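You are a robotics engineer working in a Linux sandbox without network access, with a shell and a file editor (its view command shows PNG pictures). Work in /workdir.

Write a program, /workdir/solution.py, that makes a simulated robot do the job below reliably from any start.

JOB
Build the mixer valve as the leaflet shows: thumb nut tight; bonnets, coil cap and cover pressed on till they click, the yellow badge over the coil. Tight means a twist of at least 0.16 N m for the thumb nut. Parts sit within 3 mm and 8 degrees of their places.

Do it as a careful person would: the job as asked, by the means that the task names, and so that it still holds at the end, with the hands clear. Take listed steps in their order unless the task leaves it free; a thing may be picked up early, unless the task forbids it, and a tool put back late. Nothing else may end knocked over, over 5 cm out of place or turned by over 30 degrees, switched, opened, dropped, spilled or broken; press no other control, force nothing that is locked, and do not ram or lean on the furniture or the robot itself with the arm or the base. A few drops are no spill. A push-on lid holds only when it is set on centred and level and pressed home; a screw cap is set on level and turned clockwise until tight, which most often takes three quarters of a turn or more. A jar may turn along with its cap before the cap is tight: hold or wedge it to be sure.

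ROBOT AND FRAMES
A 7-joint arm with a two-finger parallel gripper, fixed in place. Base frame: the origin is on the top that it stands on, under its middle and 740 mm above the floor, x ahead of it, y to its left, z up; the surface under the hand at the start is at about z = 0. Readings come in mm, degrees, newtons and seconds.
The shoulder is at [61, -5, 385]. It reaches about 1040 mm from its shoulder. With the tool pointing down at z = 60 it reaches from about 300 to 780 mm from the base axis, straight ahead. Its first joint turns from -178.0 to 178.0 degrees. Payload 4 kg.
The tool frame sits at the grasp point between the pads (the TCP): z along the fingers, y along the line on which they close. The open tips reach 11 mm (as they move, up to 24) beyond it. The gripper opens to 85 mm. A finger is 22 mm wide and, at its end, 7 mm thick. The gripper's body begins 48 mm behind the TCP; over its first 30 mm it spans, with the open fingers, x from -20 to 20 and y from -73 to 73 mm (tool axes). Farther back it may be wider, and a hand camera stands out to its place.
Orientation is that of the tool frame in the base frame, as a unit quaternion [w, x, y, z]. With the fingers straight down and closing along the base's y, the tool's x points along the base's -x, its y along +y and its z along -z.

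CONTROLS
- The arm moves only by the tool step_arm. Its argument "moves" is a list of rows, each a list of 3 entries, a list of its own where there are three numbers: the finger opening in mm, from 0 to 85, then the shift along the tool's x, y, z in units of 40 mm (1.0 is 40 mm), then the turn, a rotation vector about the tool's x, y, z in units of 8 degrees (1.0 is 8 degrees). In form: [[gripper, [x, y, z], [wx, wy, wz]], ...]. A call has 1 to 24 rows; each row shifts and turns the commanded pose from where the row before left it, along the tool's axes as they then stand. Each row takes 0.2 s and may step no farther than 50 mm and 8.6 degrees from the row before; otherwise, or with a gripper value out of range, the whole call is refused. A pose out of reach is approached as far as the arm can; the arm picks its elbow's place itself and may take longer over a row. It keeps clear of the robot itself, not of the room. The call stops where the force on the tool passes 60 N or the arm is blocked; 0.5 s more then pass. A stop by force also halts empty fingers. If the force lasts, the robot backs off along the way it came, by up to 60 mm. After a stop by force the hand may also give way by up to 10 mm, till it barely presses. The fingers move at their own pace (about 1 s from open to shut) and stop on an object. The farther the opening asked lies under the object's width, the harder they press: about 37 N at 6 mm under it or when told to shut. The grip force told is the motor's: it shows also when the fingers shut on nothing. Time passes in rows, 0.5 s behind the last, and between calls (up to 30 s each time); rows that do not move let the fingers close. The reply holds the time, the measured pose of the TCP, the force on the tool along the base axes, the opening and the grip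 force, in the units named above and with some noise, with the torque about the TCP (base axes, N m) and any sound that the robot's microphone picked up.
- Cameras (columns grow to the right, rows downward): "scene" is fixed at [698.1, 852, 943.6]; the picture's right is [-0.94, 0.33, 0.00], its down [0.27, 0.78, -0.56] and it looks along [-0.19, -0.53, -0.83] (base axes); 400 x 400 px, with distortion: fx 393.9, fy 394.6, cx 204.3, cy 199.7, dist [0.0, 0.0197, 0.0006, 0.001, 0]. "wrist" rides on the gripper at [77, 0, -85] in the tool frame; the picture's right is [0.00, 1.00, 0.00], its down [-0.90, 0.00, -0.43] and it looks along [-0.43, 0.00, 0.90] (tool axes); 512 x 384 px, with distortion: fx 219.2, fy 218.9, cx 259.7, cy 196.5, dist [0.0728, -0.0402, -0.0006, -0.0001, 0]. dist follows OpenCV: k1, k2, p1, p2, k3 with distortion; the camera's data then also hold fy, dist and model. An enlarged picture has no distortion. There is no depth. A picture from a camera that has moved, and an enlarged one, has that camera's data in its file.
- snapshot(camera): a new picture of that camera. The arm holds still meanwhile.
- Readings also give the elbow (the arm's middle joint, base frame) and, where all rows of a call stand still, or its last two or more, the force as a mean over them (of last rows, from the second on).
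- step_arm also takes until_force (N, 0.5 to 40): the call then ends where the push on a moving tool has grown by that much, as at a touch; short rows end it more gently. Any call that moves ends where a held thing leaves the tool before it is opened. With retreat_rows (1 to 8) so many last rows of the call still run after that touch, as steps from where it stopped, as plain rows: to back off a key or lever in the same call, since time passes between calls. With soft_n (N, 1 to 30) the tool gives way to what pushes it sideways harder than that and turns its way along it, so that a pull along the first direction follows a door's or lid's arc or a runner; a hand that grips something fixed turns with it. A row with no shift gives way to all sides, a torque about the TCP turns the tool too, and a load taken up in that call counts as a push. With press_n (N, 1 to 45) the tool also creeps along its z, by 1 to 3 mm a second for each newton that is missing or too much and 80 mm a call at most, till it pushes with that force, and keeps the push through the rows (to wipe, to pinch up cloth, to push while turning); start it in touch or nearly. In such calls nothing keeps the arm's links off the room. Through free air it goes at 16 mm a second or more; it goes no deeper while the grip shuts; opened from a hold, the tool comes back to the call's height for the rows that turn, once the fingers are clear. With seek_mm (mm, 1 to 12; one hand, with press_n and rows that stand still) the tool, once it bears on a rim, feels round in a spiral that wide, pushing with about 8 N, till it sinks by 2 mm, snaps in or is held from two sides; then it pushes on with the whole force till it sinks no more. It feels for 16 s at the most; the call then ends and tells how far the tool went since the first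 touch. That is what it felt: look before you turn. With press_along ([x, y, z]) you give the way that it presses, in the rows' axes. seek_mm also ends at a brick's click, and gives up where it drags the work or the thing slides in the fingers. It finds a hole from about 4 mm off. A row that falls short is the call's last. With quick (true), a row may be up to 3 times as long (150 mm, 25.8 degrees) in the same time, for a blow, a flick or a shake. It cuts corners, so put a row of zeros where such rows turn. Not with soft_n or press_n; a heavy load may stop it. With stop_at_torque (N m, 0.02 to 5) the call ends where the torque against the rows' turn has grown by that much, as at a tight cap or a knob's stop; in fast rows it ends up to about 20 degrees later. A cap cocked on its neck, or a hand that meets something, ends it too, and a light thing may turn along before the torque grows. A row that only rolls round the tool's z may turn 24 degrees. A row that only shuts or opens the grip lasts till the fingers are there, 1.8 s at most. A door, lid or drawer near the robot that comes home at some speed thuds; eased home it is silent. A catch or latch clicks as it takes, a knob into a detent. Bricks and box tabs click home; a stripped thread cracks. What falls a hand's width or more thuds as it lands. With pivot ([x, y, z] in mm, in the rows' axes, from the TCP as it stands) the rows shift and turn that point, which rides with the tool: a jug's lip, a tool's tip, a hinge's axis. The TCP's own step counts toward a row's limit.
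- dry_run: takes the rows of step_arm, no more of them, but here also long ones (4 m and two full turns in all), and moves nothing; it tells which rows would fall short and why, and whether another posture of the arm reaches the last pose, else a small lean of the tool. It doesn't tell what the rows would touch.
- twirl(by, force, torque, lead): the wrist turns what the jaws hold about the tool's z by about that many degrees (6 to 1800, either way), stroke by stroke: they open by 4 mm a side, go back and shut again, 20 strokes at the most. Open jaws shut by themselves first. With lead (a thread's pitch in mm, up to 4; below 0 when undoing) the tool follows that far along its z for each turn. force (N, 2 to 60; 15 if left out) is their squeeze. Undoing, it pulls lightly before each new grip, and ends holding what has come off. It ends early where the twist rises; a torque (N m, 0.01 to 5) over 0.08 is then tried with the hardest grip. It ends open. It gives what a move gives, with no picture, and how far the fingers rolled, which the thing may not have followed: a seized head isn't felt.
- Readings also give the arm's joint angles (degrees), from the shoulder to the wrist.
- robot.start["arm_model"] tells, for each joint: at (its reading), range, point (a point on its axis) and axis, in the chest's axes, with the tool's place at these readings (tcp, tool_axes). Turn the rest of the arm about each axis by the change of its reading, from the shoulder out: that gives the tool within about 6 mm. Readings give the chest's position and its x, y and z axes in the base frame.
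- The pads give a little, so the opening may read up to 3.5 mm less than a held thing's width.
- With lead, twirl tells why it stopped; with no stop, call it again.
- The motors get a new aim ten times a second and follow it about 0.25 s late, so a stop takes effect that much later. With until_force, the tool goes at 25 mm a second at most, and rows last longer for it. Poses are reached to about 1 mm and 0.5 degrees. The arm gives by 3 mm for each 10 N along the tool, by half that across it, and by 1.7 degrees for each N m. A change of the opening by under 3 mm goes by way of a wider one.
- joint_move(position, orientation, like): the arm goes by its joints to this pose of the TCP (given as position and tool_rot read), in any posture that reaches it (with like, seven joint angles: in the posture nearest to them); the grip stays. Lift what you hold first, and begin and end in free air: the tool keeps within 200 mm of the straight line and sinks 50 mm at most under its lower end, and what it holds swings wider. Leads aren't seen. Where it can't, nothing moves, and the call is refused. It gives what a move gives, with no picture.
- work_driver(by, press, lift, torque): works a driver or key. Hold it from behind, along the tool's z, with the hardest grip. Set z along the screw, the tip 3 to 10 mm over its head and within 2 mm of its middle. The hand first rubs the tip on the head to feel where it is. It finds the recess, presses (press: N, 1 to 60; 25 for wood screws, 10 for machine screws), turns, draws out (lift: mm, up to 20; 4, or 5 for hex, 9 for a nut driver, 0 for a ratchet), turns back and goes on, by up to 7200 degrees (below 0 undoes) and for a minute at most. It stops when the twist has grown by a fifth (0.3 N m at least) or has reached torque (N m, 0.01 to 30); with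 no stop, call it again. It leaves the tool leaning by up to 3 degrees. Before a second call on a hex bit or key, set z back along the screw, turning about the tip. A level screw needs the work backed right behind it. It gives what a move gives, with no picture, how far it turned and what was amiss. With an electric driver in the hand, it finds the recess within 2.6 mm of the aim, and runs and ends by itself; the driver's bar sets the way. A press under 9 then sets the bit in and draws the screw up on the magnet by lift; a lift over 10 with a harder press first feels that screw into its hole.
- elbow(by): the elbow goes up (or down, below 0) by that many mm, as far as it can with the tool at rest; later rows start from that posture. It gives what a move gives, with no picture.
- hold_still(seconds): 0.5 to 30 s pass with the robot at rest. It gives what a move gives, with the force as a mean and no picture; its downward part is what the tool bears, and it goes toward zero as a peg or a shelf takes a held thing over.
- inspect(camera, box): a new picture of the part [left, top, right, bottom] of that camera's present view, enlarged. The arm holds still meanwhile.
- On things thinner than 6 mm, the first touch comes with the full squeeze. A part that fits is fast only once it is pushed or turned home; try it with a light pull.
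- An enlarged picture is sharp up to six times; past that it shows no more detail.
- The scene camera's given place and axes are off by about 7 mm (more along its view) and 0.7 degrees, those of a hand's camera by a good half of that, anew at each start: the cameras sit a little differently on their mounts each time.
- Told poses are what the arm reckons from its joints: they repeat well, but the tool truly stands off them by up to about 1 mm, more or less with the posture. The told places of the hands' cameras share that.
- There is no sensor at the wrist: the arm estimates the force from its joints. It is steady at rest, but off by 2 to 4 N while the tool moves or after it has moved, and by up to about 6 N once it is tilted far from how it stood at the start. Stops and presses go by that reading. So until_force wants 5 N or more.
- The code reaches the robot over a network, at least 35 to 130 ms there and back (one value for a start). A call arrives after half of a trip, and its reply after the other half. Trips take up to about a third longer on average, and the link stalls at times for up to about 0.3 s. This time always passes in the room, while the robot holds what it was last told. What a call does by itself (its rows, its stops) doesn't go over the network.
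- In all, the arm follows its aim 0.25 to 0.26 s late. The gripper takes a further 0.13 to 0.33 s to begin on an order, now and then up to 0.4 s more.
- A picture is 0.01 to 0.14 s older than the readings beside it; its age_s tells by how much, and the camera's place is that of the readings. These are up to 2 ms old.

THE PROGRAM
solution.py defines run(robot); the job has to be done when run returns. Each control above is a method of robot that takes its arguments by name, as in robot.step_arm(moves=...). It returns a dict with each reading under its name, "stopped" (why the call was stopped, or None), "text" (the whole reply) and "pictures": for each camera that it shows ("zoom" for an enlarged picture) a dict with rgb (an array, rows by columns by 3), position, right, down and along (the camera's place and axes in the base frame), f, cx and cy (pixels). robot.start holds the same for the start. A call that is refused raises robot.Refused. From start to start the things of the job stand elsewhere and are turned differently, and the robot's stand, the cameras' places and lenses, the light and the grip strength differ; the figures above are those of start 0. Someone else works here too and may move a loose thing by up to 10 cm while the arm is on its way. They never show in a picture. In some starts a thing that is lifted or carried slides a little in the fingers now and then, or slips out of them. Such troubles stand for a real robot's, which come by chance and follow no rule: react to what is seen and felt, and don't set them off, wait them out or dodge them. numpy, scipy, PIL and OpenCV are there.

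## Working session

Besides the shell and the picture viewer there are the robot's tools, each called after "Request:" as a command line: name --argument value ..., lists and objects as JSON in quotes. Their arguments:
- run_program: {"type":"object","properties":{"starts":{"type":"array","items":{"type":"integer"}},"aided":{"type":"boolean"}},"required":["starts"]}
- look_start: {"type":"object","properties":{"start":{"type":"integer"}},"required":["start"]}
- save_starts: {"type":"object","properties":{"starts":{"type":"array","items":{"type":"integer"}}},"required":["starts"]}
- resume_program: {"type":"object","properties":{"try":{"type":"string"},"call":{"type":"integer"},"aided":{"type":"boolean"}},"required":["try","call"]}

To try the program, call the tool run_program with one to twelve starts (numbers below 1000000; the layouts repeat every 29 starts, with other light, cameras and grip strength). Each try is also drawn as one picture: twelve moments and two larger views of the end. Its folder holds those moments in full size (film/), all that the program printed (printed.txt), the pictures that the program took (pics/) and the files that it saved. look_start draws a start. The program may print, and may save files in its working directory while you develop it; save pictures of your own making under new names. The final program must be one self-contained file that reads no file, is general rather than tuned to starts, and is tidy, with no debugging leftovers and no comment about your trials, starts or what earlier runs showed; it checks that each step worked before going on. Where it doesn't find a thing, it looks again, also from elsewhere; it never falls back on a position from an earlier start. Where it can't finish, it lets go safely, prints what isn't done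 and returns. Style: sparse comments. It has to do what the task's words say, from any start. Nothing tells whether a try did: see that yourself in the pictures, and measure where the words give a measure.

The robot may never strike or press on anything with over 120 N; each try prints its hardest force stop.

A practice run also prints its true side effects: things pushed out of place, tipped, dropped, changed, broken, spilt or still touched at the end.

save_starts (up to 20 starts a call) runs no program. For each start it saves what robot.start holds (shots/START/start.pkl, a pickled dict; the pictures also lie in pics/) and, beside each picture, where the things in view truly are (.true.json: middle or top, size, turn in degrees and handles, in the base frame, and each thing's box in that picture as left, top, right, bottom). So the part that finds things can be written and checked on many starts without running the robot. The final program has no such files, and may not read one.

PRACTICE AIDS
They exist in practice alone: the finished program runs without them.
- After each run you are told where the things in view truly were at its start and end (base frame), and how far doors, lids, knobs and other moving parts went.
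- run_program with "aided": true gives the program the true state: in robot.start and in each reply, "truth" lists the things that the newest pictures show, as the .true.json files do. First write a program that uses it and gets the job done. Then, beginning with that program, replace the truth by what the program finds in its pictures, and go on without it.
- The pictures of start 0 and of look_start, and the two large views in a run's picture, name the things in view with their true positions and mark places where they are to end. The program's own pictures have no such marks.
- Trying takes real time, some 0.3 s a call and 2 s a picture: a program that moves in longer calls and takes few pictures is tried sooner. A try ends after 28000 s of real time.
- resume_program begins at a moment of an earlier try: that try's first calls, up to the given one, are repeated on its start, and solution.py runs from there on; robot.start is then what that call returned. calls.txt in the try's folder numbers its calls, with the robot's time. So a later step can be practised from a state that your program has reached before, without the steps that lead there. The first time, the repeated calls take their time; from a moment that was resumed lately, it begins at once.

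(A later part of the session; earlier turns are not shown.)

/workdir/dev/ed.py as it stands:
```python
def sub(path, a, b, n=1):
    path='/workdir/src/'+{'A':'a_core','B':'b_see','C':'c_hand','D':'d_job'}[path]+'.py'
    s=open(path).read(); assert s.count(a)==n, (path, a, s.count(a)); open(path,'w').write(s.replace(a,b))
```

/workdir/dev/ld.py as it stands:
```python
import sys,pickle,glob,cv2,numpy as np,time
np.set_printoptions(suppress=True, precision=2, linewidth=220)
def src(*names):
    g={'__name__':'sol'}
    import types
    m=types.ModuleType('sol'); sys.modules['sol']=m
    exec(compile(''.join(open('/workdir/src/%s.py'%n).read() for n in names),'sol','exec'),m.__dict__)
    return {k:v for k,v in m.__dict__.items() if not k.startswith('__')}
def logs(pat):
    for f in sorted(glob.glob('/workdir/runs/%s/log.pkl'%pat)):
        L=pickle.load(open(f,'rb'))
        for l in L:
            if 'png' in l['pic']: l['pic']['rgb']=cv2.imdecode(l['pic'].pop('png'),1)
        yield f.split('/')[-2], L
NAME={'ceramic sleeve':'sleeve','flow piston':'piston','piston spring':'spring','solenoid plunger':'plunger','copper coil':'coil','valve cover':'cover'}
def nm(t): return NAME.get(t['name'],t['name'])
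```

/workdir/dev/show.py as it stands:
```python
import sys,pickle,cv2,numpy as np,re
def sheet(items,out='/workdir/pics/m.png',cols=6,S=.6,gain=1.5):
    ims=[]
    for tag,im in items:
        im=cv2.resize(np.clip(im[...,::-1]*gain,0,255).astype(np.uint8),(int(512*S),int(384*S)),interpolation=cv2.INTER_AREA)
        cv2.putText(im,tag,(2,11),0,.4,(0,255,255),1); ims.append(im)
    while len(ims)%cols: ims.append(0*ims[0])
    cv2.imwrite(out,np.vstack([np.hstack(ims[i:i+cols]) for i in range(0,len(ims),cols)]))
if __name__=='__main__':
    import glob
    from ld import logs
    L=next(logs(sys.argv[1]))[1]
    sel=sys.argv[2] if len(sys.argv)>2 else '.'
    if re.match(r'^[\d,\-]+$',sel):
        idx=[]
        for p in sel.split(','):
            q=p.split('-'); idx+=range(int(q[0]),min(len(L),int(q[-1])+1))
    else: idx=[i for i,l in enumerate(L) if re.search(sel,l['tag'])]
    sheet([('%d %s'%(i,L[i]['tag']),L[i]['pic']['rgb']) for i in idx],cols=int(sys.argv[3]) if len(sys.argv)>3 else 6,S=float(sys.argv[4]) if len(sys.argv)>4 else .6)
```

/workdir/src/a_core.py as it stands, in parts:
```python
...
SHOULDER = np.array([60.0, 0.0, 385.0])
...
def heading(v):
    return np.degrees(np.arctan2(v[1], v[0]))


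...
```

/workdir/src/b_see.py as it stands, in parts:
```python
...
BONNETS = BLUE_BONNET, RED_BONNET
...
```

Request:
run_program --starts '[40,50,54]' --aided true

```text
start 40: the program ran to its end; ended at 1235 s after 739 calls; force stops 0; side effects: none; picture: runs/020_start40/film.png
truly, at the start (base frame, mm): ceramic sleeve middle [527.0, -335.0, 16.0], turned -167.0 degrees; flow piston middle [358.0, -124.0, 11.0], turned -151.0 degrees; piston spring middle [288.0, -327.0, 10.0], turned 174.0 degrees; ceramic sleeve middle [416.0, -190.0, 16.0], turned -156.0 degrees; flow piston middle [418.0, -335.0, 11.0], turned 179.0 degrees; piston spring middle [268.0, -192.0, 10.0], turned 166.0 degrees; keeper strip middle [725.0, -275.0, 16.0], turned 174.0 degrees; solenoid plunger middle [799.0, -258.0, 19.0], turned 142.0 degrees; copper coil middle [709.0, -120.0, 14.0], turned 145.0 degrees; blue bonnet middle [365.0, -307.0, 16.0], turned 170.0 degrees; red bonnet middle [214.0, -347.0, 16.0], turned -147.0 degrees; thumb nut middle [598.0, -74.0, 8.0], turned -149.0 degrees; coil cap middle [823.0, -124.0, 8.0], turned -142.0 degrees; valve cover middle [890.0, -370.0, 41.0], turned 148.0 degrees; leaflet middle [525.0, -492.0, 133.0], turned -176.0 degrees
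truly, at the end (base frame, mm): valve cover middle [550.0, -265.0, 107.0], turned 180.0 degrees; leaflet middle [525.0, -492.0, 133.0], turned -176.0 degrees; keeper rest middle [725.0, -275.0, 7.0], turned 174.0 degrees
TOPPLE red bonnet 60 [ 486.5 -101.9   91. ]
red bonnet: toppled
red bonnet: the grip missed it
red bonnet: the grip missed it
red bonnet: the grip missed it
TOPPLE blue bonnet -35 [593.8 -97.4 118.9]
blue bonnet: toppled
TOPPLE keeper strip 20 [634.6  -7.3  92.1]
keeper strip: toppled
TOPPLE thumb nut -35 [645.7   1.  123.4]
thumb nut: toppled
TOPPLE coil 70 [ 707.7 -113.9   83.2]
coil: toppled
TOPPLE coil cap -35 [619.2 -62.5 106.3]
coil cap: toppled
The mixer valve is built.

start 50: the program ran to its end; ended at 713 s after 479 calls; force stops 0; side effects: mv nut on the floor; picture: runs/020_start50/film.png
truly, at the start (base frame, mm): ceramic sleeve middle [431.0, 212.0, 16.0], turned -166.0 degrees; flow piston middle [564.0, 112.0, 11.0], turned -157.0 degrees; piston spring middle [340.0, 167.0, 10.0], turned -151.0 degrees; ceramic sleeve middle [511.0, 103.0, 16.0], turned -136.0 degrees; flow piston middle [366.0, 129.0, 11.0], turned -122.0 degrees; piston spring middle [387.0, 96.0, 10.0], turned -102.0 degrees; keeper strip middle [556.0, 303.0, 16.0], turned -129.0 degrees; solenoid plunger middle [643.0, 421.0, 19.0], turned -164.0 degrees; copper coil middle [589.0, 404.0, 14.0], turned -150.0 degrees; blue bonnet middle [321.0, 53.0, 16.0], turned -120.0 degrees; red bonnet middle [337.0, -20.0, 16.0], turned -146.0 degrees; thumb nut middle [701.0, 231.0, 8.0], turned -139.0 degrees; coil cap middle [721.0, 448.0, 8.0], turned -107.0 degrees; valve cover middle [882.0, 323.0, 41.0], turned -148.0 degrees
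truly, at the end (base frame, mm): keeper strip middle [559.0, 184.0, 122.0], turned -135.0 degrees; solenoid plunger middle [643.0, 421.0, 19.0], turned -164.0 degrees; copper coil middle [589.0, 404.0, 14.0], turned -150.0 degrees; blue bonnet middle [578.0, 203.0, 110.0], turned -41.0 degrees; red bonnet middle [540.0, 165.0, 110.0], turned -104.0 degrees; coil cap middle [721.0, 448.0, 8.0], turned -107.0 degrees; valve cover middle [882.0, 323.0, 41.0], turned -148.0 degrees
sleeve: it has moved
red bonnet: stopped in row 3: the held thing left the tool; the commanded pose is now the measured one
TOPPLE blue bonnet 70 [458.2 311.8  96.7]
blue bonnet: toppled
TOPPLE keeper strip -20 [385.5 305.8  69.8]
keeper strip: toppled
thumb nut: it slipped out of the fingers
TOPPLE thumb nut 70 [393.6 288.   74.9]
thumb nut: toppled
Stopped: no thumb nut is to be seen. Not done: thumb nut, plunger, coil, coil cap, cover

start 54: the program ran to its end; ended at 1095 s after 621 calls; force stops 0; side effects: none; picture: runs/020_start54/film.png
truly, at the start (base frame, mm): ceramic sleeve middle [534.0, 36.0, 16.0], turned -127.0 degrees; flow piston middle [494.0, 186.0, 11.0], turned -141.0 degrees; piston spring middle [309.0, 173.0, 10.0], turned -170.0 degrees; ceramic sleeve middle [485.0, 53.0, 16.0], turned -160.0 degrees; flow piston middle [514.0, 110.0, 11.0], turned -126.0 degrees; piston spring middle [367.0, 32.0, 10.0], turned -159.0 degrees; keeper strip middle [699.0, 318.0, 16.0], turned -146.0 degrees; solenoid plunger middle [654.0, 360.0, 19.0], turned -160.0 degrees; copper coil middle [632.0, 466.0, 14.0], turned -144.0 degrees; blue bonnet middle [426.0, -53.0, 16.0], turned -160.0 degrees; red bonnet middle [463.0, -9.0, 16.0], turned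 -129.0 degrees; thumb nut middle [574.0, 358.0, 8.0], turned -120.0 degrees; coil cap middle [787.0, 480.0, 8.0], turned -132.0 degrees; valve cover middle [850.0, 405.0, 41.0], turned -154.0 degrees; keeper rest middle [699.0, 318.0, 7.0], turned -146.0 degrees
truly, at the end (base frame, mm): valve cover middle [576.0, 202.0, 107.0], turned -135.0 degrees; leaflet middle [727.0, -57.0, 133.0], turned -118.0 degrees; keeper rest middle [699.0, 317.0, 7.0], turned -146.0 degrees
sleeve: it has moved
TOPPLE red bonnet 70 [385.  302.4  71.8]
red bonnet: toppled
blue bonnet: stopped in row 10: the held thing left the tool; the commanded pose is now the measured one
TOPPLE keeper strip 20 [410.  345.1  83.4]
keeper strip: toppled
TOPPLE thumb nut 70 [507.6 483.5  78. ]
thumb nut: toppled
TOPPLE coil 60 [424.7 316.1 114.4]
coil: toppled
TOPPLE coil cap -35 [414.2 402.1  87.1]
coil cap: toppled
The mixer valve is built.
```

```bash
cd /workdir/runs && grep "red bonnet" 020_start40/out.txt | cut -c1-190 | head -24; grep -h "left the tool\|slipped" -B1 -A4 020_start5*/out.txt | cut -c1-170; cd ../dev;  python show.py 020_start40 'red bonnet' 8 0.45
```

```text
#173 p49 t220 identify red bonnet [ 213.5 -346.1   13. ]  0.5 -> <red bonnet [ 214.  -346.7   13. ] yaw 0 tilt 0 s 0.98> | [ 181.4 -275.7  131.3] [0. 0.] w 44.9   J 
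#182 p51 t229 pick <red bonnet [ 214.  -346.7   13. ] yaw 0 tilt 0 s 0.98> red bonnet ->  | [ 214.3 -346.8   61.7] [0. 0.] w 28.4 foot 30.3  J [-55  47  16 120 -40  18  38]
TOPPLE red bonnet 60 [ 486.5 -101.9   91. ]
red bonnet: toppled
#191 p51 t248 free_hand red bonnet ->  | [ 486.8 -102.4  121.6] [48. 60.] w 40.7   J 
#217 p61 t300 identify red bonnet [ 341.5 -157.1    8. ]  0.5 -> <red bonnet [ 339.4 -160.5   17.5] yaw 56 tilt 180 s 0.94> | [ 273.9 -119.8  202.6] [0. 0.] w 84.7   J 
#220 p62 t307 identify red bonnet [ 339.4 -160.5   17.5]  0.5 -> <red bonnet [ 339.6 -160.1   17.5] yaw 56 tilt 180 s 0.94> | [ 272.7 -121.5  211.4] [0. 0.] w 84.7   J 
#226 p62 t319 pick <red bonnet [ 339.6 -160.1   17.5] yaw 56 tilt 180 s 0.94> red bonnet -> EXC | [ 343.7 -166.4   28.3] [-29. -28.] w 35.2   J [-36  59   6 103 -20  47  -2]
red bonnet: the grip missed it
#228 p62 t322 free_hand red bonnet ->  | [ 343.7 -167.1   90.1] [-29. -28.] w 47.5   J 
#234 p64 t331 identify red bonnet [ 339.9 -161.3    8. ]  0.5 -> <red bonnet [ 339.5 -160.6   17.5] yaw 60 tilt 180 s 0.95> | [ 272.8 -122.4  203.3] [-0. -0.] w 85.1   J 
#237 p65 t337 identify red bonnet [ 339.5 -160.6   17.5]  0.5 -> <red bonnet [ 339.1 -160.6   17.5] yaw 60 tilt 180 s 0.95> | [ 273.2 -122.   212.4] [-0. -0.] w 85.1   J 
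#243 p65 t350 pick <red bonnet [ 339.1 -160.6   17.5] yaw 60 tilt 180 s 0.95> red bonnet -> EXC | [ 347.3 -159.9   28.2] [ 29. -28.] w 35.2   J [-15  59   8 102   4  45  17]
red bonnet: the grip missed it
#245 p65 t353 free_hand red bonnet ->  | [ 347.1 -160.6   90.8] [ 30. -28.] w 48.0   J 
#251 p67 t362 identify red bonnet [ 340.8 -161.     8. ]  0.5 -> <red bonnet [ 339.5 -160.7   17.5] yaw 60 tilt 180 s 0.94> | [ 273.8 -122.7  203.2] [-0.  0.] w 84.7   J 
#254 p68 t368 identify red bonnet [ 339.5 -160.7   17.5]  0.5 -> <red bonnet [ 339.6 -160.3   17.5] yaw 60 tilt 180 s 0.95> | [ 273.2 -121.7  212.4] [-0.  0.] w 84.7   J 
#260 p68 t381 pick <red bonnet [ 339.6 -160.3   17.5] yaw 60 tilt 180 s 0.95> red bonnet -> EXC | [ 349.7 -160.6   28.2] [ 29. -37.] w 34.8   J [-13  65   9  93   4  58  16]
red bonnet: the grip missed it
#262 p68 t384 free_hand red bonnet ->  | [ 349.4 -160.    89.8] [ 29. -37.] w 47.5   J 
#268 p70 t393 identify red bonnet [ 340.5 -161.9    8. ]  0.5 -> <red bonnet [ 339.7 -161.1   17.5] yaw 60 tilt 180 s 0.94> | [ 272.9 -123.2  202.9] [ 0. -0.] w 85.1   J 
#271 p71 t399 identify red bonnet [ 339.7 -161.1   17.5]  0.5 -> <red bonnet [ 339.7 -161.4   17.5] yaw 60 tilt 180 s 0.95> | [ 273.2 -122.5  212.9] [0. 0.] w 85.1   J 
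#279 p72 t414 pick <red bonnet [ 339.7 -161.4   17.5] yaw 60 tilt 180 s 0.95> red bonnet ->  | [ 347.4 -159.5   58.5] [ 44. -28.] w 28.8 foot 34.3  J [-10  55   8 107  11  44  22]
#295 p72 t432 set_down red bonnet ->  | [ 406.2 -154.8   74.3] [54. 62.] w 42.9   J [-104   87  -44  124  -51   11  169]
#195 p54 t249 pick <red bonnet [336.6 -20.7  13. ] yaw 0 tilt 0 s 0.98> red bonnet ->  | [344.8 -21.8  59.9] [  0. -20.] w 28.8 foot 30.1  J [ 15  53  28 118 -35  40  35]
red bonnet: stopped in row 3: the held thing left the tool; the commanded pose is now the measured one
#201 p54 t263 free_hand red bonnet ->  | [383.8 244.5 108.3] [53. 42.] w 40.8   J 
#204 p54 t285 regroup ->  | [395.3 253.5 369.7] [-4. -0.] w 40.8   J [31 18 -8 92  3 70 -7]
#210 p56 t293 identify red bonnet [315.8 311.7   8. ]  0.5 -> <red bonnet [315.9 309.8  14.5] yaw 304 tilt 90 s 0.76> | [266.4 252.7 113.2] [-0.  0.] w 85.2   J 
#213 p57 t299 identify red bonnet [315.9 309.8  14.5]  0.5 -> <red bonnet [315.9 309.4  14.5] yaw 304 tilt 90 s 0.77> | [265.5 252.9 120.1] [-2.  0.] w 85.2   J 
--
#373 p87 t539 pick <thumb nut [701.2 229.    7.5] yaw 0 tilt 0 s 0.75> thumb nut -> EXC | [701.3 229.2  58.9] [-15.   0.] w 0.0 foot 30.0  J [ 35  78  51  46 -52  72   5]
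thumb nut: it slipped out of the fingers
#375 p87 t542 free_hand thumb nut ->  | [701.6 228.5  90.4] [-15.   0.] w 38.0   J 
#381 p89 t552 identify thumb nut [703.8 221.    7.5]  0.5 -> <thumb nut [703.3 219.6   7.5] yaw 0 tilt 0 s 0.73> | [680.4 219.5  93.5] [-15.  30.] w 42.0   J 
#390 p91 t562 pick <thumb nut [703.3 219.6   7.5] yaw 0 tilt 0 s 0.73> thumb nut ->  | [702.3 218.5  58.1] [-15.   0.] w 25.2 foot 29.0  J [ 34  77  49  47 -51  71   6]
TOPPLE thumb nut 70 [393.6 288.   74.9]
--
#260 p71 t366 pick <blue bonnet [427.  -52.5  13. ] yaw 0 tilt 0 s 0.98> blue bonnet ->  | [427.  -51.9  61.2] [0. 0.] w 28.8 foot 30.2  J [ -7  46   2 122  -7  13   7]
blue bonnet: stopped in row 10: the held thing left the tool; the commanded pose is now the measured one
#264 p71 t371 free_hand blue bonnet ->  | [447.   27.8 107.5] [-6. 12.] w 40.7   J 
#270 p73 t379 identify blue bonnet [436.4   0.2   8. ]  0.5 -> <blue bonnet [435.2  -1.3  14.5] yaw 80 tilt 90 s 0.77> | [358.7   0.9 112.6] [-0. -0.] w 85.1   J 
#273 p74 t385 identify blue bonnet [435.2  -1.3  14.5]  0.5 -> <blue bonnet [435.2  -1.6  14.5] yaw 80 tilt 90 s 0.77> | [358.4  -3.6 119.6] [ 2. -0.] w 85.1   J 
#281 p75 t399 pick <blue bonnet [435.2  -1.6  14.5] yaw 80 tilt 90 s 0.77> blue bonnet ->  | [436.8   7.7  58. ] [ 79. -28.] w 28.8 foot 30.8  J [ 28  54  11 110  27  34 
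```

View /workdir/pics/m.png

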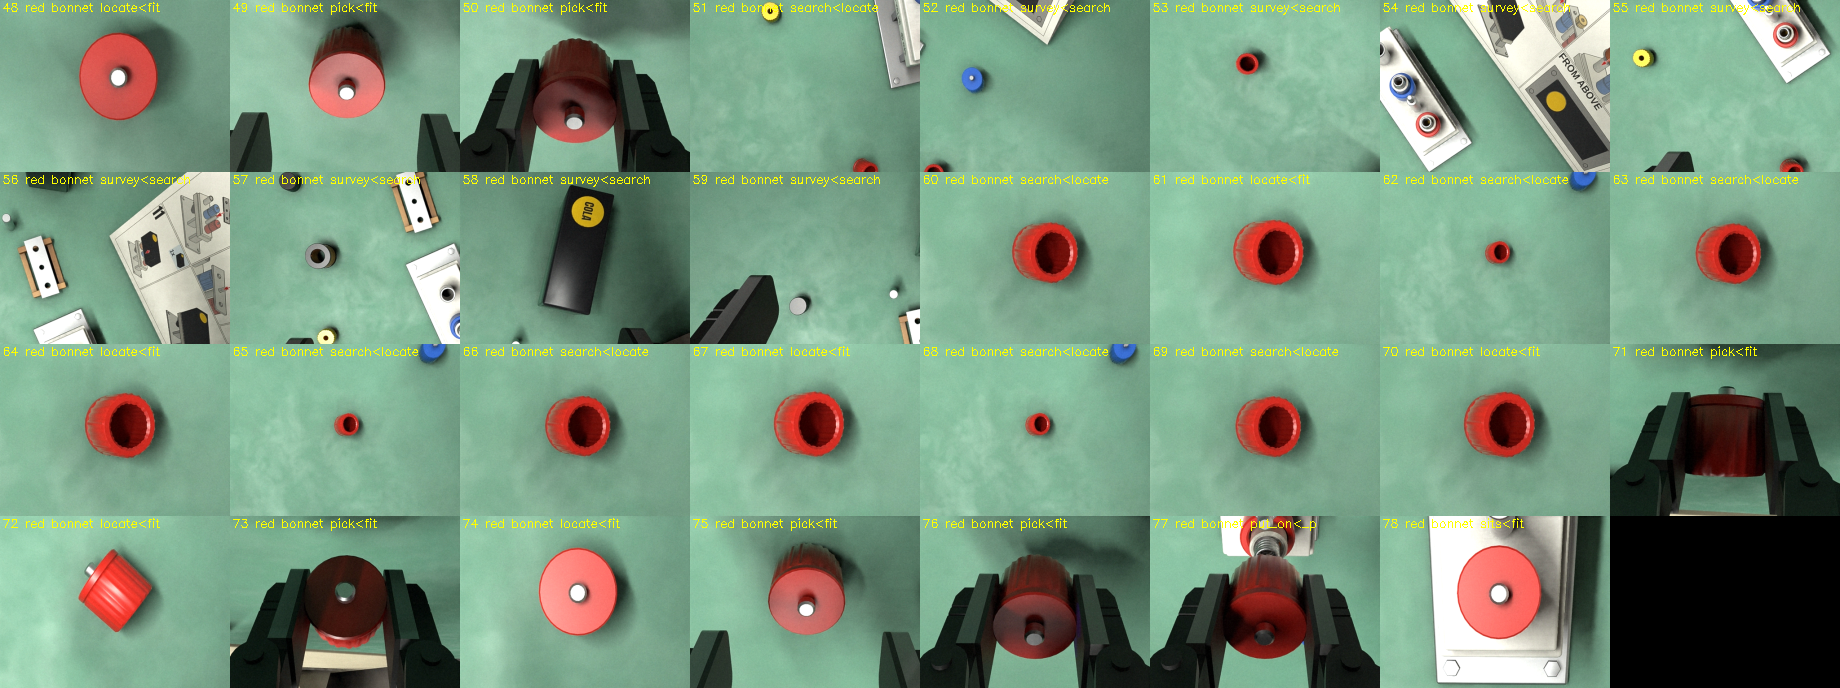

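```bash
cd /workdir/dev && python - <<'EOF'
from ed import sub
sub('D','''        else:
            yaws = heading(thing.top - SHOULDER) + np.arange(-180, 180, 15)''','''        elif thing.tilt and kind in BONNETS:
            yaws = thing.yaw + np.array([0, 180, -25, 25, 155, 205])
        else:
            yaws = heading(thing.top - SHOULDER) + np.arange(-180, 180, 15)''')
EOF
cd .. && ./mk dev/dbg.py
```

```text
(no output)
```

Request:
run_program --starts '[48,62,63,64,65,66,67,68,70,71]' --aided true

```text
start 48: the program ran to its end; ended at 714 s after 404 calls; force stops 0; side effects: none; picture: runs/021_start48/film.png
truly, at the start (base frame, mm): ceramic sleeve middle [507.0, 232.0, 16.0], turned -123.0 degrees; flow piston middle [424.0, 215.0, 11.0], turned -154.0 degrees; piston spring middle [441.0, 158.0, 10.0], turned -132.0 degrees; ceramic sleeve middle [467.0, 96.0, 16.0], turned -159.0 degrees; flow piston middle [417.0, 107.0, 11.0], turned -112.0 degrees; piston spring middle [386.0, -22.0, 10.0], turned -143.0 degrees; keeper strip middle [726.0, 314.0, 16.0], turned -115.0 degrees; solenoid plunger middle [707.0, 402.0, 19.0], turned -171.0 degrees; copper coil middle [570.0, 440.0, 14.0], turned -127.0 degrees; blue bonnet middle [334.0, 91.0, 16.0], turned -97.0 degrees; red bonnet middle [381.0, 134.0, 16.0], turned -111.0 degrees; thumb nut middle [624.0, 318.0, 8.0], turned -121.0 degrees; coil cap middle [678.0, 371.0, 8.0], turned -161.0 degrees; valve cover middle [865.0, 434.0, 41.0], turned -104.0 degrees
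truly, at the end (base frame, mm): valve cover middle [576.0, 202.0, 107.0], turned -135.0 degrees; leaflet middle [633.0, -27.0, 133.0], turned -124.0 degrees; keeper rest middle [728.0, 313.0, 7.0], turned -115.0 degrees
spring: it has moved
The mixer valve is built.

start 62: the program ran to its end; ended at 683 s after 385 calls; force stops 0; side effects: none; picture: runs/021_start62/film.png
truly, at the start (base frame, mm): ceramic sleeve middle [428.0, 186.0, 16.0], turned -138.0 degrees; flow piston middle [468.0, 196.0, 11.0], turned -148.0 degrees; piston spring middle [377.0, 247.0, 10.0], turned -112.0 degrees; ceramic sleeve middle [559.0, 110.0, 16.0], turned -159.0 degrees; flow piston middle [469.0, 55.0, 11.0], turned -109.0 degrees; piston spring middle [366.0, 113.0, 10.0], turned -123.0 degrees; keeper strip middle [710.0, 307.0, 16.0], turned -135.0 degrees; solenoid plunger middle [575.0, 348.0, 19.0], turned -128.0 degrees; copper coil middle [564.0, 429.0, 14.0], turned -125.0 degrees; blue bonnet middle [299.0, 27.0, 16.0], turned -139.0 degrees; red bonnet middle [408.0, 140.0, 16.0], turned -118.0 degrees; thumb nut middle [520.0, 300.0, 8.0], turned -153.0 degrees; coil cap middle [696.0, 509.0, 8.0], turned -149.0 degrees; valve cover middle [869.0, 424.0, 41.0], turned -104.0 degrees
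truly, at the end (base frame, mm): valve cover middle [576.0, 202.0, 107.0], turned -135.0 degrees; leaflet middle [763.0, 50.0, 133.0], turned -116.0 degrees; keeper rest middle [710.0, 307.0, 7.0], turned -136.0 degrees
The mixer valve is built.

start 63: the program ran to its end; ended at 699 s after 389 calls; force stops 0; side effects: none; picture: runs/021_start63/film.png
truly, at the start (base frame, mm): ceramic sleeve middle [389.0, 150.0, 16.0], turned -114.0 degrees; flow piston middle [372.0, 99.0, 11.0], turned -150.0 degrees; piston spring middle [437.0, -58.0, 10.0], turned -103.0 degrees; ceramic sleeve middle [563.0, 57.0, 16.0], turned -123.0 degrees; flow piston middle [446.0, 197.0, 11.0], turned -139.0 degrees; piston spring middle [429.0, 137.0, 10.0], turned -134.0 degrees; keeper strip middle [742.0, 204.0, 16.0], turned -135.0 degrees; solenoid plunger middle [520.0, 360.0, 19.0], turned -104.0 degrees; copper coil middle [580.0, 483.0, 14.0], turned -101.0 degrees; blue bonnet middle [301.0, 173.0, 16.0], turned -114.0 degrees; red bonnet middle [453.0, 61.0, 16.0], turned -107.0 degrees; thumb nut middle [693.0, 257.0, 8.0], turned -104.0 degrees; coil cap middle [694.0, 468.0, 8.0], turned -114.0 degrees; valve cover middle [853.0, 383.0, 41.0], turned -117.0 degrees
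truly, at the end (base frame, mm): valve cover middle [576.0, 202.0, 107.0], turned -135.0 degrees; leaflet middle [763.0, 24.0, 133.0], turned -136.0 degrees; keeper rest middle [742.0, 203.0, 7.0], turned -135.0 degrees
The mixer valve is built.

start 64: the program ran to its end; ended at 693 s after 404 calls; force stops 0; side effects: none; picture: runs/021_start64/film.png
truly, at the start (base frame, mm): ceramic sleeve middle [472.0, 258.0, 16.0], turned -111.0 degrees; flow piston middle [400.0, 100.0, 11.0], turned -123.0 degrees; piston spring middle [375.0, 209.0, 10.0], turned -165.0 degrees; ceramic sleeve middle [429.0, 157.0, 16.0], turned -108.0 degrees; flow piston middle [454.0, 195.0, 11.0], turned -144.0 degrees; piston spring middle [420.0, -30.0, 10.0], turned -130.0 degrees; keeper strip middle [711.0, 306.0, 16.0], turned -158.0 degrees; solenoid plunger middle [574.0, 382.0, 19.0], turned -114.0 degrees; copper coil middle [597.0, 463.0, 14.0], turned -119.0 degrees; blue bonnet middle [279.0, 103.0, 16.0], turned -144.0 degrees; red bonnet middle [340.0, -11.0, 16.0], turned -99.0 degrees; thumb nut middle [596.0, 302.0, 8.0], turned -150.0 degrees; coil cap middle [764.0, 482.0, 8.0], turned -155.0 degrees; valve cover middle [865.0, 428.0, 41.0], turned -117.0 degrees; keeper rest middle [711.0, 306.0, 7.0], turned -158.0 degrees
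truly, at the end (base frame, mm): valve cover middle [576.0, 202.0, 107.0], turned -135.0 degrees; leaflet middle [702.0, -18.0, 133.0], turned -148.0 degrees; keeper rest middle [711.0, 306.0, 7.0], turned -158.0 degrees
sleeve: it has moved
coil: stopped in row 10: the held thing left the tool; the commanded pose is now the measured one
The mixer valve is built.

start 65: the program ran to its end; ended at 701 s after 403 calls; force stops 0; side effects: none; picture: runs/021_start65/film.png
truly, at the start (base frame, mm): ceramic sleeve middle [477.0, 219.0, 16.0], turned -157.0 degrees; flow piston middle [424.0, 254.0, 11.0], turned -141.0 degrees; piston spring middle [478.0, 81.0, 10.0], turned -110.0 degrees; ceramic sleeve middle [442.0, 110.0, 16.0], turned -145.0 degrees; flow piston middle [413.0, 74.0, 11.0], turned -165.0 degrees; piston spring middle [385.0, 153.0, 10.0], turned -146.0 degrees; keeper strip middle [707.0, 301.0, 16.0], turned -146.0 degrees; solenoid plunger middle [717.0, 392.0, 19.0], turned -128.0 degrees; copper coil middle [611.0, 470.0, 14.0], turned -156.0 degrees; blue bonnet middle [356.0, 111.0, 16.0], turned -125.0 degrees; red bonnet middle [422.0, -99.0, 16.0], turned -112.0 degrees; thumb nut middle [671.0, 210.0, 8.0], turned -149.0 degrees; coil cap middle [679.0, 506.0, 8.0], turned -97.0 degrees; valve cover middle [841.0, 382.0, 41.0], turned -151.0 degrees
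truly, at the end (base frame, mm): valve cover middle [576.0, 202.0, 107.0], turned -135.0 degrees; leaflet middle [797.0, 105.0, 133.0], turned -135.0 degrees; keeper rest middle [707.0, 301.0, 7.0], turned -146.0 degrees
The mixer valve is built.

start 66: the program ran to its end; ended at 634 s after 368 calls; force stops 0; side effects: none; picture: runs/021_start66/film.png
truly, at the start (base frame, mm): ceramic sleeve middle [543.0, 214.0, 16.0], turned -146.0 degrees; flow piston middle [276.0, 173.0, 11.0], turned -169.0 degrees; piston spring middle [344.0, 194.0, 10.0], turned -175.0 degrees; ceramic sleeve middle [419.0, 200.0, 16.0], turned -124.0 degrees; flow piston middle [444.0, 121.0, 11.0], turned -103.0 degrees; piston spring middle [371.0, 120.0, 10.0], turned -133.0 degrees; keeper strip middle [639.0, 390.0, 16.0], turned -121.0 degrees; solenoid plunger middle [613.0, 305.0, 19.0], turned -104.0 degrees; copper coil middle [525.0, 495.0, 14.0], turned -141.0 degrees; blue bonnet middle [385.0, 43.0, 16.0], turned -171.0 degrees; red bonnet middle [454.0, 53.0, 16.0], turned -159.0 degrees; thumb nut middle [522.0, 401.0, 8.0], turned -131.0 degrees; coil cap middle [613.0, 548.0, 8.0], turned -113.0 degrees; valve cover middle [783.0, 376.0, 41.0], turned -133.0 degrees; leaflet middle [754.0, 109.0, 133.0], turned -131.0 degrees; keeper rest middle [639.0, 390.0, 7.0], turned -121.0 degrees
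truly, at the end (base frame, mm): valve cover middle [506.0, 272.0, 107.0], turned -135.0 degrees; leaflet middle [754.0, 109.0, 133.0], turned -131.0 degrees; keeper rest middle [638.0, 391.0, 7.0], turned -121.0 degrees
The mixer valve is built.

start 67: the program ran to its end; ended at 425 s after 302 calls; force stops 0; side effects: none; picture: runs/021_start67/film.png
truly, at the start (base frame, mm): ceramic sleeve middle [434.0, 298.0, 16.0], turned -153.0 degrees; flow piston middle [370.0, 110.0, 11.0], turned -124.0 degrees; piston spring middle [392.0, 230.0, 10.0], turned -119.0 degrees; ceramic sleeve middle [637.0, 99.0, 16.0], turned -143.0 degrees; flow piston middle [518.0, -34.0, 11.0], turned -146.0 degrees; piston spring middle [451.0, -55.0, 10.0], turned -147.0 degrees; keeper strip middle [689.0, 206.0, 16.0], turned -119.0 degrees; solenoid plunger middle [747.0, 307.0, 19.0], turned -117.0 degrees; copper coil middle [649.0, 444.0, 14.0], turned -123.0 degrees; blue bonnet middle [310.0, 143.0, 16.0], turned -141.0 degrees; red bonnet middle [375.0, -82.0, 16.0], turned -104.0 degrees; thumb nut middle [504.0, 312.0, 8.0], turned -159.0 degrees; coil cap middle [587.0, 473.0, 8.0], turned -99.0 degrees; valve cover middle [904.0, 353.0, 41.0], turned -127.0 degrees
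truly, at the end (base frame, mm): keeper strip middle [685.0, 208.0, 16.0], turned -119.0 degrees; solenoid plunger middle [747.0, 307.0, 19.0], turned -117.0 degrees; copper coil middle [649.0, 444.0, 14.0], turned -123.0 degrees; blue bonnet middle [578.0, 203.0, 110.0], turned -125.0 degrees; red bonnet middle [540.0, 165.0, 110.0], turned -44.0 degrees; thumb nut middle [504.0, 312.0, 8.0], turned -159.0 degrees; coil cap middle [587.0, 473.0, 8.0], turned -99.0 degrees; valve cover middle [904.0, 353.0, 41.0], turned -127.0 degrees; leaflet middle [810.0, 24.0, 133.0], turned -136.0 degrees; keeper rest middle [686.0, 208.0, 7.0], turned -119.0 degrees
keeper strip: the grip missed it
keeper strip: it is not where it was
keeper strip: it is not where it was
keeper strip: it is not where it was
keeper strip: it is not where it was
keeper strip: it is not where it was
keeper strip: it is not where it was
keeper strip: it is not where it was
keeper strip: it is not where it was
keeper strip: it is not where it was
Stopped: the keeper strip could not be fitted. Not done: keeper strip, thumb nut, plunger, coil, coil cap, cov

start 68: the program ran to its end; ended at 680 s after 369 calls; force stops 0; side effects: none; picture: runs/021_start68/film.png
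truly, at the start (base frame, mm): ceramic sleeve middle [433.0, 293.0, 16.0], turned -159.0 degrees; flow piston middle [558.0, 76.0, 11.0], turned -144.0 degrees; piston spring middle [333.0, 65.0, 10.0], turned -113.0 degrees; ceramic sleeve middle [460.0, 210.0, 16.0], turned -160.0 degrees; flow piston middle [355.0, 132.0, 11.0], turned -128.0 degrees; piston spring middle [416.0, 150.0, 10.0], turned -99.0 degrees; keeper strip middle [719.0, 335.0, 16.0], turned -125.0 degrees; solenoid plunger middle [525.0, 409.0, 19.0], turned -166.0 degrees; copper coil middle [667.0, 487.0, 14.0], turned -164.0 degrees; blue bonnet middle [346.0, 180.0, 16.0], turned -119.0 degrees; red bonnet middle [392.0, -34.0, 16.0], turned -138.0 degrees; thumb nut middle [521.0, 335.0, 8.0], turned -138.0 degrees; coil cap middle [594.0, 461.0, 8.0], turned -149.0 degrees; valve cover middle [848.0, 408.0, 41.0], turned -132.0 degrees
truly, at the end (base frame, mm): valve cover middle [576.0, 202.0, 107.0], turned -135.0 degrees; leaflet middle [705.0, -38.0, 133.0], turned -115.0 degrees; keeper rest middle [722.0, 333.0, 7.0], turned -124.0 degrees
The mixer valve is built.

start 70: the program ran to its end; ended at 824 s after 488 calls; force stops 0; side effects: none; picture: runs/021_start70/film.png
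truly, at the start (base frame, mm): ceramic sleeve middle [412.0, 255.0, 16.0], turned -146.0 degrees; flow piston middle [369.0, 112.0, 11.0], turned -126.0 degrees; piston spring middle [446.0, 101.0, 10.0], turned -161.0 degrees; ceramic sleeve middle [484.0, 275.0, 16.0], turned -105.0 degrees; flow piston middle [420.0, 210.0, 11.0], turned -132.0 degrees; piston spring middle [399.0, 77.0, 10.0], turned -102.0 degrees; keeper strip middle [737.0, 285.0, 16.0], turned -128.0 degrees; solenoid plunger middle [624.0, 356.0, 19.0], turned -150.0 degrees; copper coil middle [555.0, 401.0, 14.0], turned -114.0 degrees; blue bonnet middle [470.0, 67.0, 16.0], turned -129.0 degrees; red bonnet middle [385.0, -34.0, 16.0], turned -121.0 degrees; thumb nut middle [687.0, 208.0, 8.0], turned -167.0 degrees; coil cap middle [688.0, 495.0, 8.0], turned -130.0 degrees; valve cover middle [847.0, 419.0, 41.0], turned -111.0 degrees
truly, at the end (base frame, mm): keeper strip middle [559.0, 184.0, 122.0], turned -135.0 degrees; copper coil middle [610.0, 235.0, 88.0], turned -112.0 degrees; blue bonnet middle [578.0, 203.0, 110.0], turned -93.0 degrees; red bonnet middle [540.0, 165.0, 110.0], turned -70.0 degrees; thumb nut middle [559.0, 184.0, 131.0], turned 91.0 degrees; coil cap middle [610.0, 235.0, 110.0], turned -122.0 degrees; valve cover middle [808.0, 368.0, 29.0], turned -134.0 degrees; keeper rest middle [685.0, 304.0, 7.0], turned -69.0 degrees; leaflet middle [798.0, 116.0, 133.0], turned -133.0 degrees
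coil: it slipped out of the fingers
cover: stopped in row 11: the held thing left the tool; the commanded pose is now the measured one
Stopped: no cover is to be seen. Not done: cover

start 71: the program ran to its end; ended at 732 s after 435 calls; force stops 0; side effects: none; picture: runs/021_start71/film.png
truly, at the start (base frame, mm): ceramic sleeve middle [504.0, 35.0, 16.0], turned -106.0 degrees; flow piston middle [401.0, 195.0, 11.0], turned -111.0 degrees; piston spring middle [493.0, 78.0, 10.0], turned -106.0 degrees; ceramic sleeve middle [441.0, 175.0, 16.0], turned -97.0 degrees; flow piston middle [528.0, 95.0, 11.0], turned -165.0 degrees; piston spring middle [328.0, 125.0, 10.0], turned -110.0 degrees; keeper strip middle [729.0, 281.0, 16.0], turned -130.0 degrees; solenoid plunger middle [685.0, 329.0, 19.0], turned -97.0 degrees; copper coil middle [555.0, 409.0, 14.0], turned -168.0 degrees; blue bonnet middle [297.0, 55.0, 16.0], turned -163.0 degrees; red bonnet middle [482.0, -13.0, 16.0], turned -137.0 degrees; thumb nut middle [600.0, 311.0, 8.0], turned -149.0 degrees; coil cap middle [781.0, 476.0, 8.0], turned -137.0 degrees; valve cover middle [842.0, 400.0, 41.0], turned -121.0 degrees
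truly, at the end (base frame, mm): valve cover middle [576.0, 202.0, 107.0], turned -135.0 degrees; leaflet middle [827.0, 124.0, 133.0], turned -128.0 degrees; keeper rest middle [726.0, 284.0, 7.0], turned -131.0 degrees
spring: the grip missed it
coil: stopped in row 9: the held thing left the tool; the commanded pose is now the measured one
coil: stopped in row 11: the held thing left the tool; the commanded pose is now the measured one
The mixer valve is built.
```

```bash
cd /workdir/runs && grep "keeper" 021_start67/out.txt | cut -c1-190 | head -6; n=$(grep "pick <keeper" 021_start67/out.txt | head -1 | sed 's/#\([0-9]*\).*/\1/'); sed -n "$((n-3)),$((n))p" 021_start67/spy.txt | cut -c1-420; grep "cover" 021_start70/out.txt | cut -c1-190 | head -12; grep "spring" 021_start71/out.txt | cut -c1-190 | head -12; cd ../dev; python - <<'EOF'
from ld import *
import show
I=[]
for pat,tag,k in (('021_start67','keeper',6),('021_start70','cover',12)):
  for n,L in logs(pat):
    idx=[i for i,l in enumerate(L) if l['tag'].startswith(tag)][:k]
    for i in idx: I.append(('%d %s'%(i,L[i]['tag']),L[i]['pic']['rgb']))
show.sheet(I,cols=6,S=.6,gain=1.2)
EOF
```

```text
#218 p59 t285 identify keeper strip [688.7 206.9  15.5]  0.5 -> <keeper strip [689.3 206.9  15.3] yaw 61 tilt 0 s 0.99> | [650.6 139.9 118.7] [48. -0.] w 34.7   J 
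#226 p60 t294 pick <keeper strip [689.3 206.9  15.3] yaw 61 tilt 0 s 0.99> keeper strip -> EXC | [689.5 207.2  41. ] [43.  0.] w 0.0   J [ 13  72 -13  52  15  58  35]
keeper strip: the grip missed it
#228 p60 t297 free_hand keeper strip ->  | [688.9 207.1  90.9] [43.  0.] w 38.1   J 
#234 p62 t307 identify keeper strip [684.7 209.   15.5]  0.5 ->  | [640.8 129.5 136.4] [ 48. -10.] w 34.7   J 
keeper strip: it is not where it was
223 step_arm {'moves': 3} time: 289.6 | position: [689.5, 206.0, 47.1] | contact_force: [0.4, 0.6, -0.2] | width: 34.7 | gripper_force: 0.0 | joint angles: [13.1, 71.4, -13.4, 51.8, 15.2, 58.0, 35.3] | elbow: [448.9, 85.0, 521.0] | joints allow a turn about the tool's z of: [240.0, -150.0]
224 step_arm {'moves': 4, 'until_force': 8} time: 291.0 | position: [691.3, 206.9, 39.0] | contact_force: [1.8, -0.1, -0.5] | width: 34.3 | gripper_force: 0.1 | joint angles: [13.2, 72.5, -13.4, 50.7, 15.1, 58.0, 35.3] | elbow: [450.9, 85.9, 513.0] | joints allow a turn about the tool's z of: [240.0, -150.0] | stopped in row 4: the force on the tool changed by as much as was asked; the commanded pose now lies on the 
225 step_arm {'moves': 2} time: 292.0 | position: [690.9, 206.6, 39.7] | contact_force: [3.9, 0.3, -0.1] | width: 34.0 | gripper_force: 0.0 | joint angles: [13.2, 72.3, -13.3, 51.1, 15.1, 57.8, 35.1] | elbow: [451.1, 86.0, 514.0] | joints allow a turn about the tool's z of: [240.0, -150.0]
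226 step_arm {'moves': 2} time: 293.8 | position: [689.5, 207.2, 41.0] | contact_force: [0.0, -0.1, 2.9] | mean force: [1.33, 0.12, 2.08] | width: 0.0 | gripper_force: 15.8 | joint angles: [13.2, 72.0, -13.4, 51.5, 15.2, 57.7, 35.4] | elbow: [449.9, 86.1, 516.1] | joints allow a turn about the tool's z of: [240.0, -150.0]
#381 p96 t651 identify cover [846.8 418.6  40.5]  0.5 -> <cover [846.6 418.4  40.5] yaw 69 tilt 0 s 0.93> | [815.7 402.7 322.4] [-0. 40.] w 85.2   J 
#390 p98 t664 pick <cover [846.6 418.4  40.5] yaw 69 tilt 0 s 0.93> cover ->  | [834.5 386.1 106.4] [43. 50.] w 58.0 foot 30.2  J [  5  89 -46  27   0  44  72]
#392 p98 t667 put_on cover -> EXC | [717.1 298.8 141.9] [35. 51.] w 0.0 foot 66.5  J 
cover: stopped in row 11: the held thing left the tool; the commanded pose is now the measured one
#395 p98 t674 free_hand cover ->  | [715.9 298.3 169. ] [35. 51.] w 70.5   J 
#404 p100 t690 identify cover [684.7 304.2   8. ]  0.5 ->  | [615.3 270.6 163.4] [ 0. -0.] w 85.2   J 
#440 p117 t748 identify cover [554.3 574.6   8. ]  0.5 ->  | [504.7 515.4 162.3] [-0. -0.] w 85.2   J 
#460 p126 t778 identify cover [851.6 336.2   8. ]  0.5 ->  | [829.2 326.9 135.5] [-0. 30.] w 85.2   J 
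#464 p127 t785 identify cover [313.2 117.7   8. ]  0.5 ->  | [243.1  84.6 253.6] [0. 0.] w 85.2   J 
#486 p137 t821 identify cover [684.6 304.3   8. ]  0.4 ->  | [616.2 270.8 162. ] [-0.  0.] w 85.2   J 
Stopped: no cover is to be seen. Not done: cover
#131 p39 t168 identify spring [492.1  78.    9.5]  0.5 -> <spring [492.1  77.5   9.5] yaw 0 tilt 0 s 0.89> | [416.2  64.3 124.2] [-0. -0.] w 28.1   J 
#138 p40 t175 pick <spring [492.1  77.5   9.5] yaw 0 tilt 0 s 0.89> spring -> EXC | [492.7  77.7  33.1] [0. 0.] w 0.0   J [  7  53  -4 108  10  19 -10]
spring: the grip missed it
#140 p40 t178 free_hand spring ->  | [492.3  77.7  89.7] [0. 0.] w 24.0   J 
#146 p42 t186 identify spring [326.9 125.8   9.5]  0.5 -> <spring [327.3 124.4   9.5] yaw 0 tilt 0 s 0.92> | [244.8  87.3 139.3] [ -0. -10.] w 28.1   J 
#155 p44 t194 pick <spring [327.3 124.4   9.5] yaw 0 tilt 0 s 0.92> spring ->  | [331.4 125.9  62.3] [  0. -10.] w 11.5 foot 30.0  J [ 19  46  -8 125  18  20 -17]
#162 p45 t204 put_on spring ->  | [542.3 167.4 175.7] [ 26. -10.] w 25.9   J 
#165 p46 t206 sits spring -> True | [484.2 109.7 219.9] [31.  0.] w 25.9   J 
#169 p47 t213 identify spring [467.1  10.2   9.5]  0.5 -> <spring [466.1  11.1   9.5] yaw 0 tilt 0 s 0.90> | [434.3  62.4 111.7] [-68.  10.] w 28.1   J 
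#178 p49 t221 pick <spring [466.1  11.1   9.5] yaw 0 tilt 0 s 0.90> spring ->  | [466.7  10.9  62.9] [-60.  -0.] w 12.0 foot 30.3  J [  0  47  -2 115   5  18 -64]
#185 p50 t232 put_on spring ->  | [576.7 202.4 174.2] [24. -0.] w 25.9   J 
#188 p51 t234 sits spring -> True | [522.8 147.8 220.7] [28. -0.] w 25.9   J 
```

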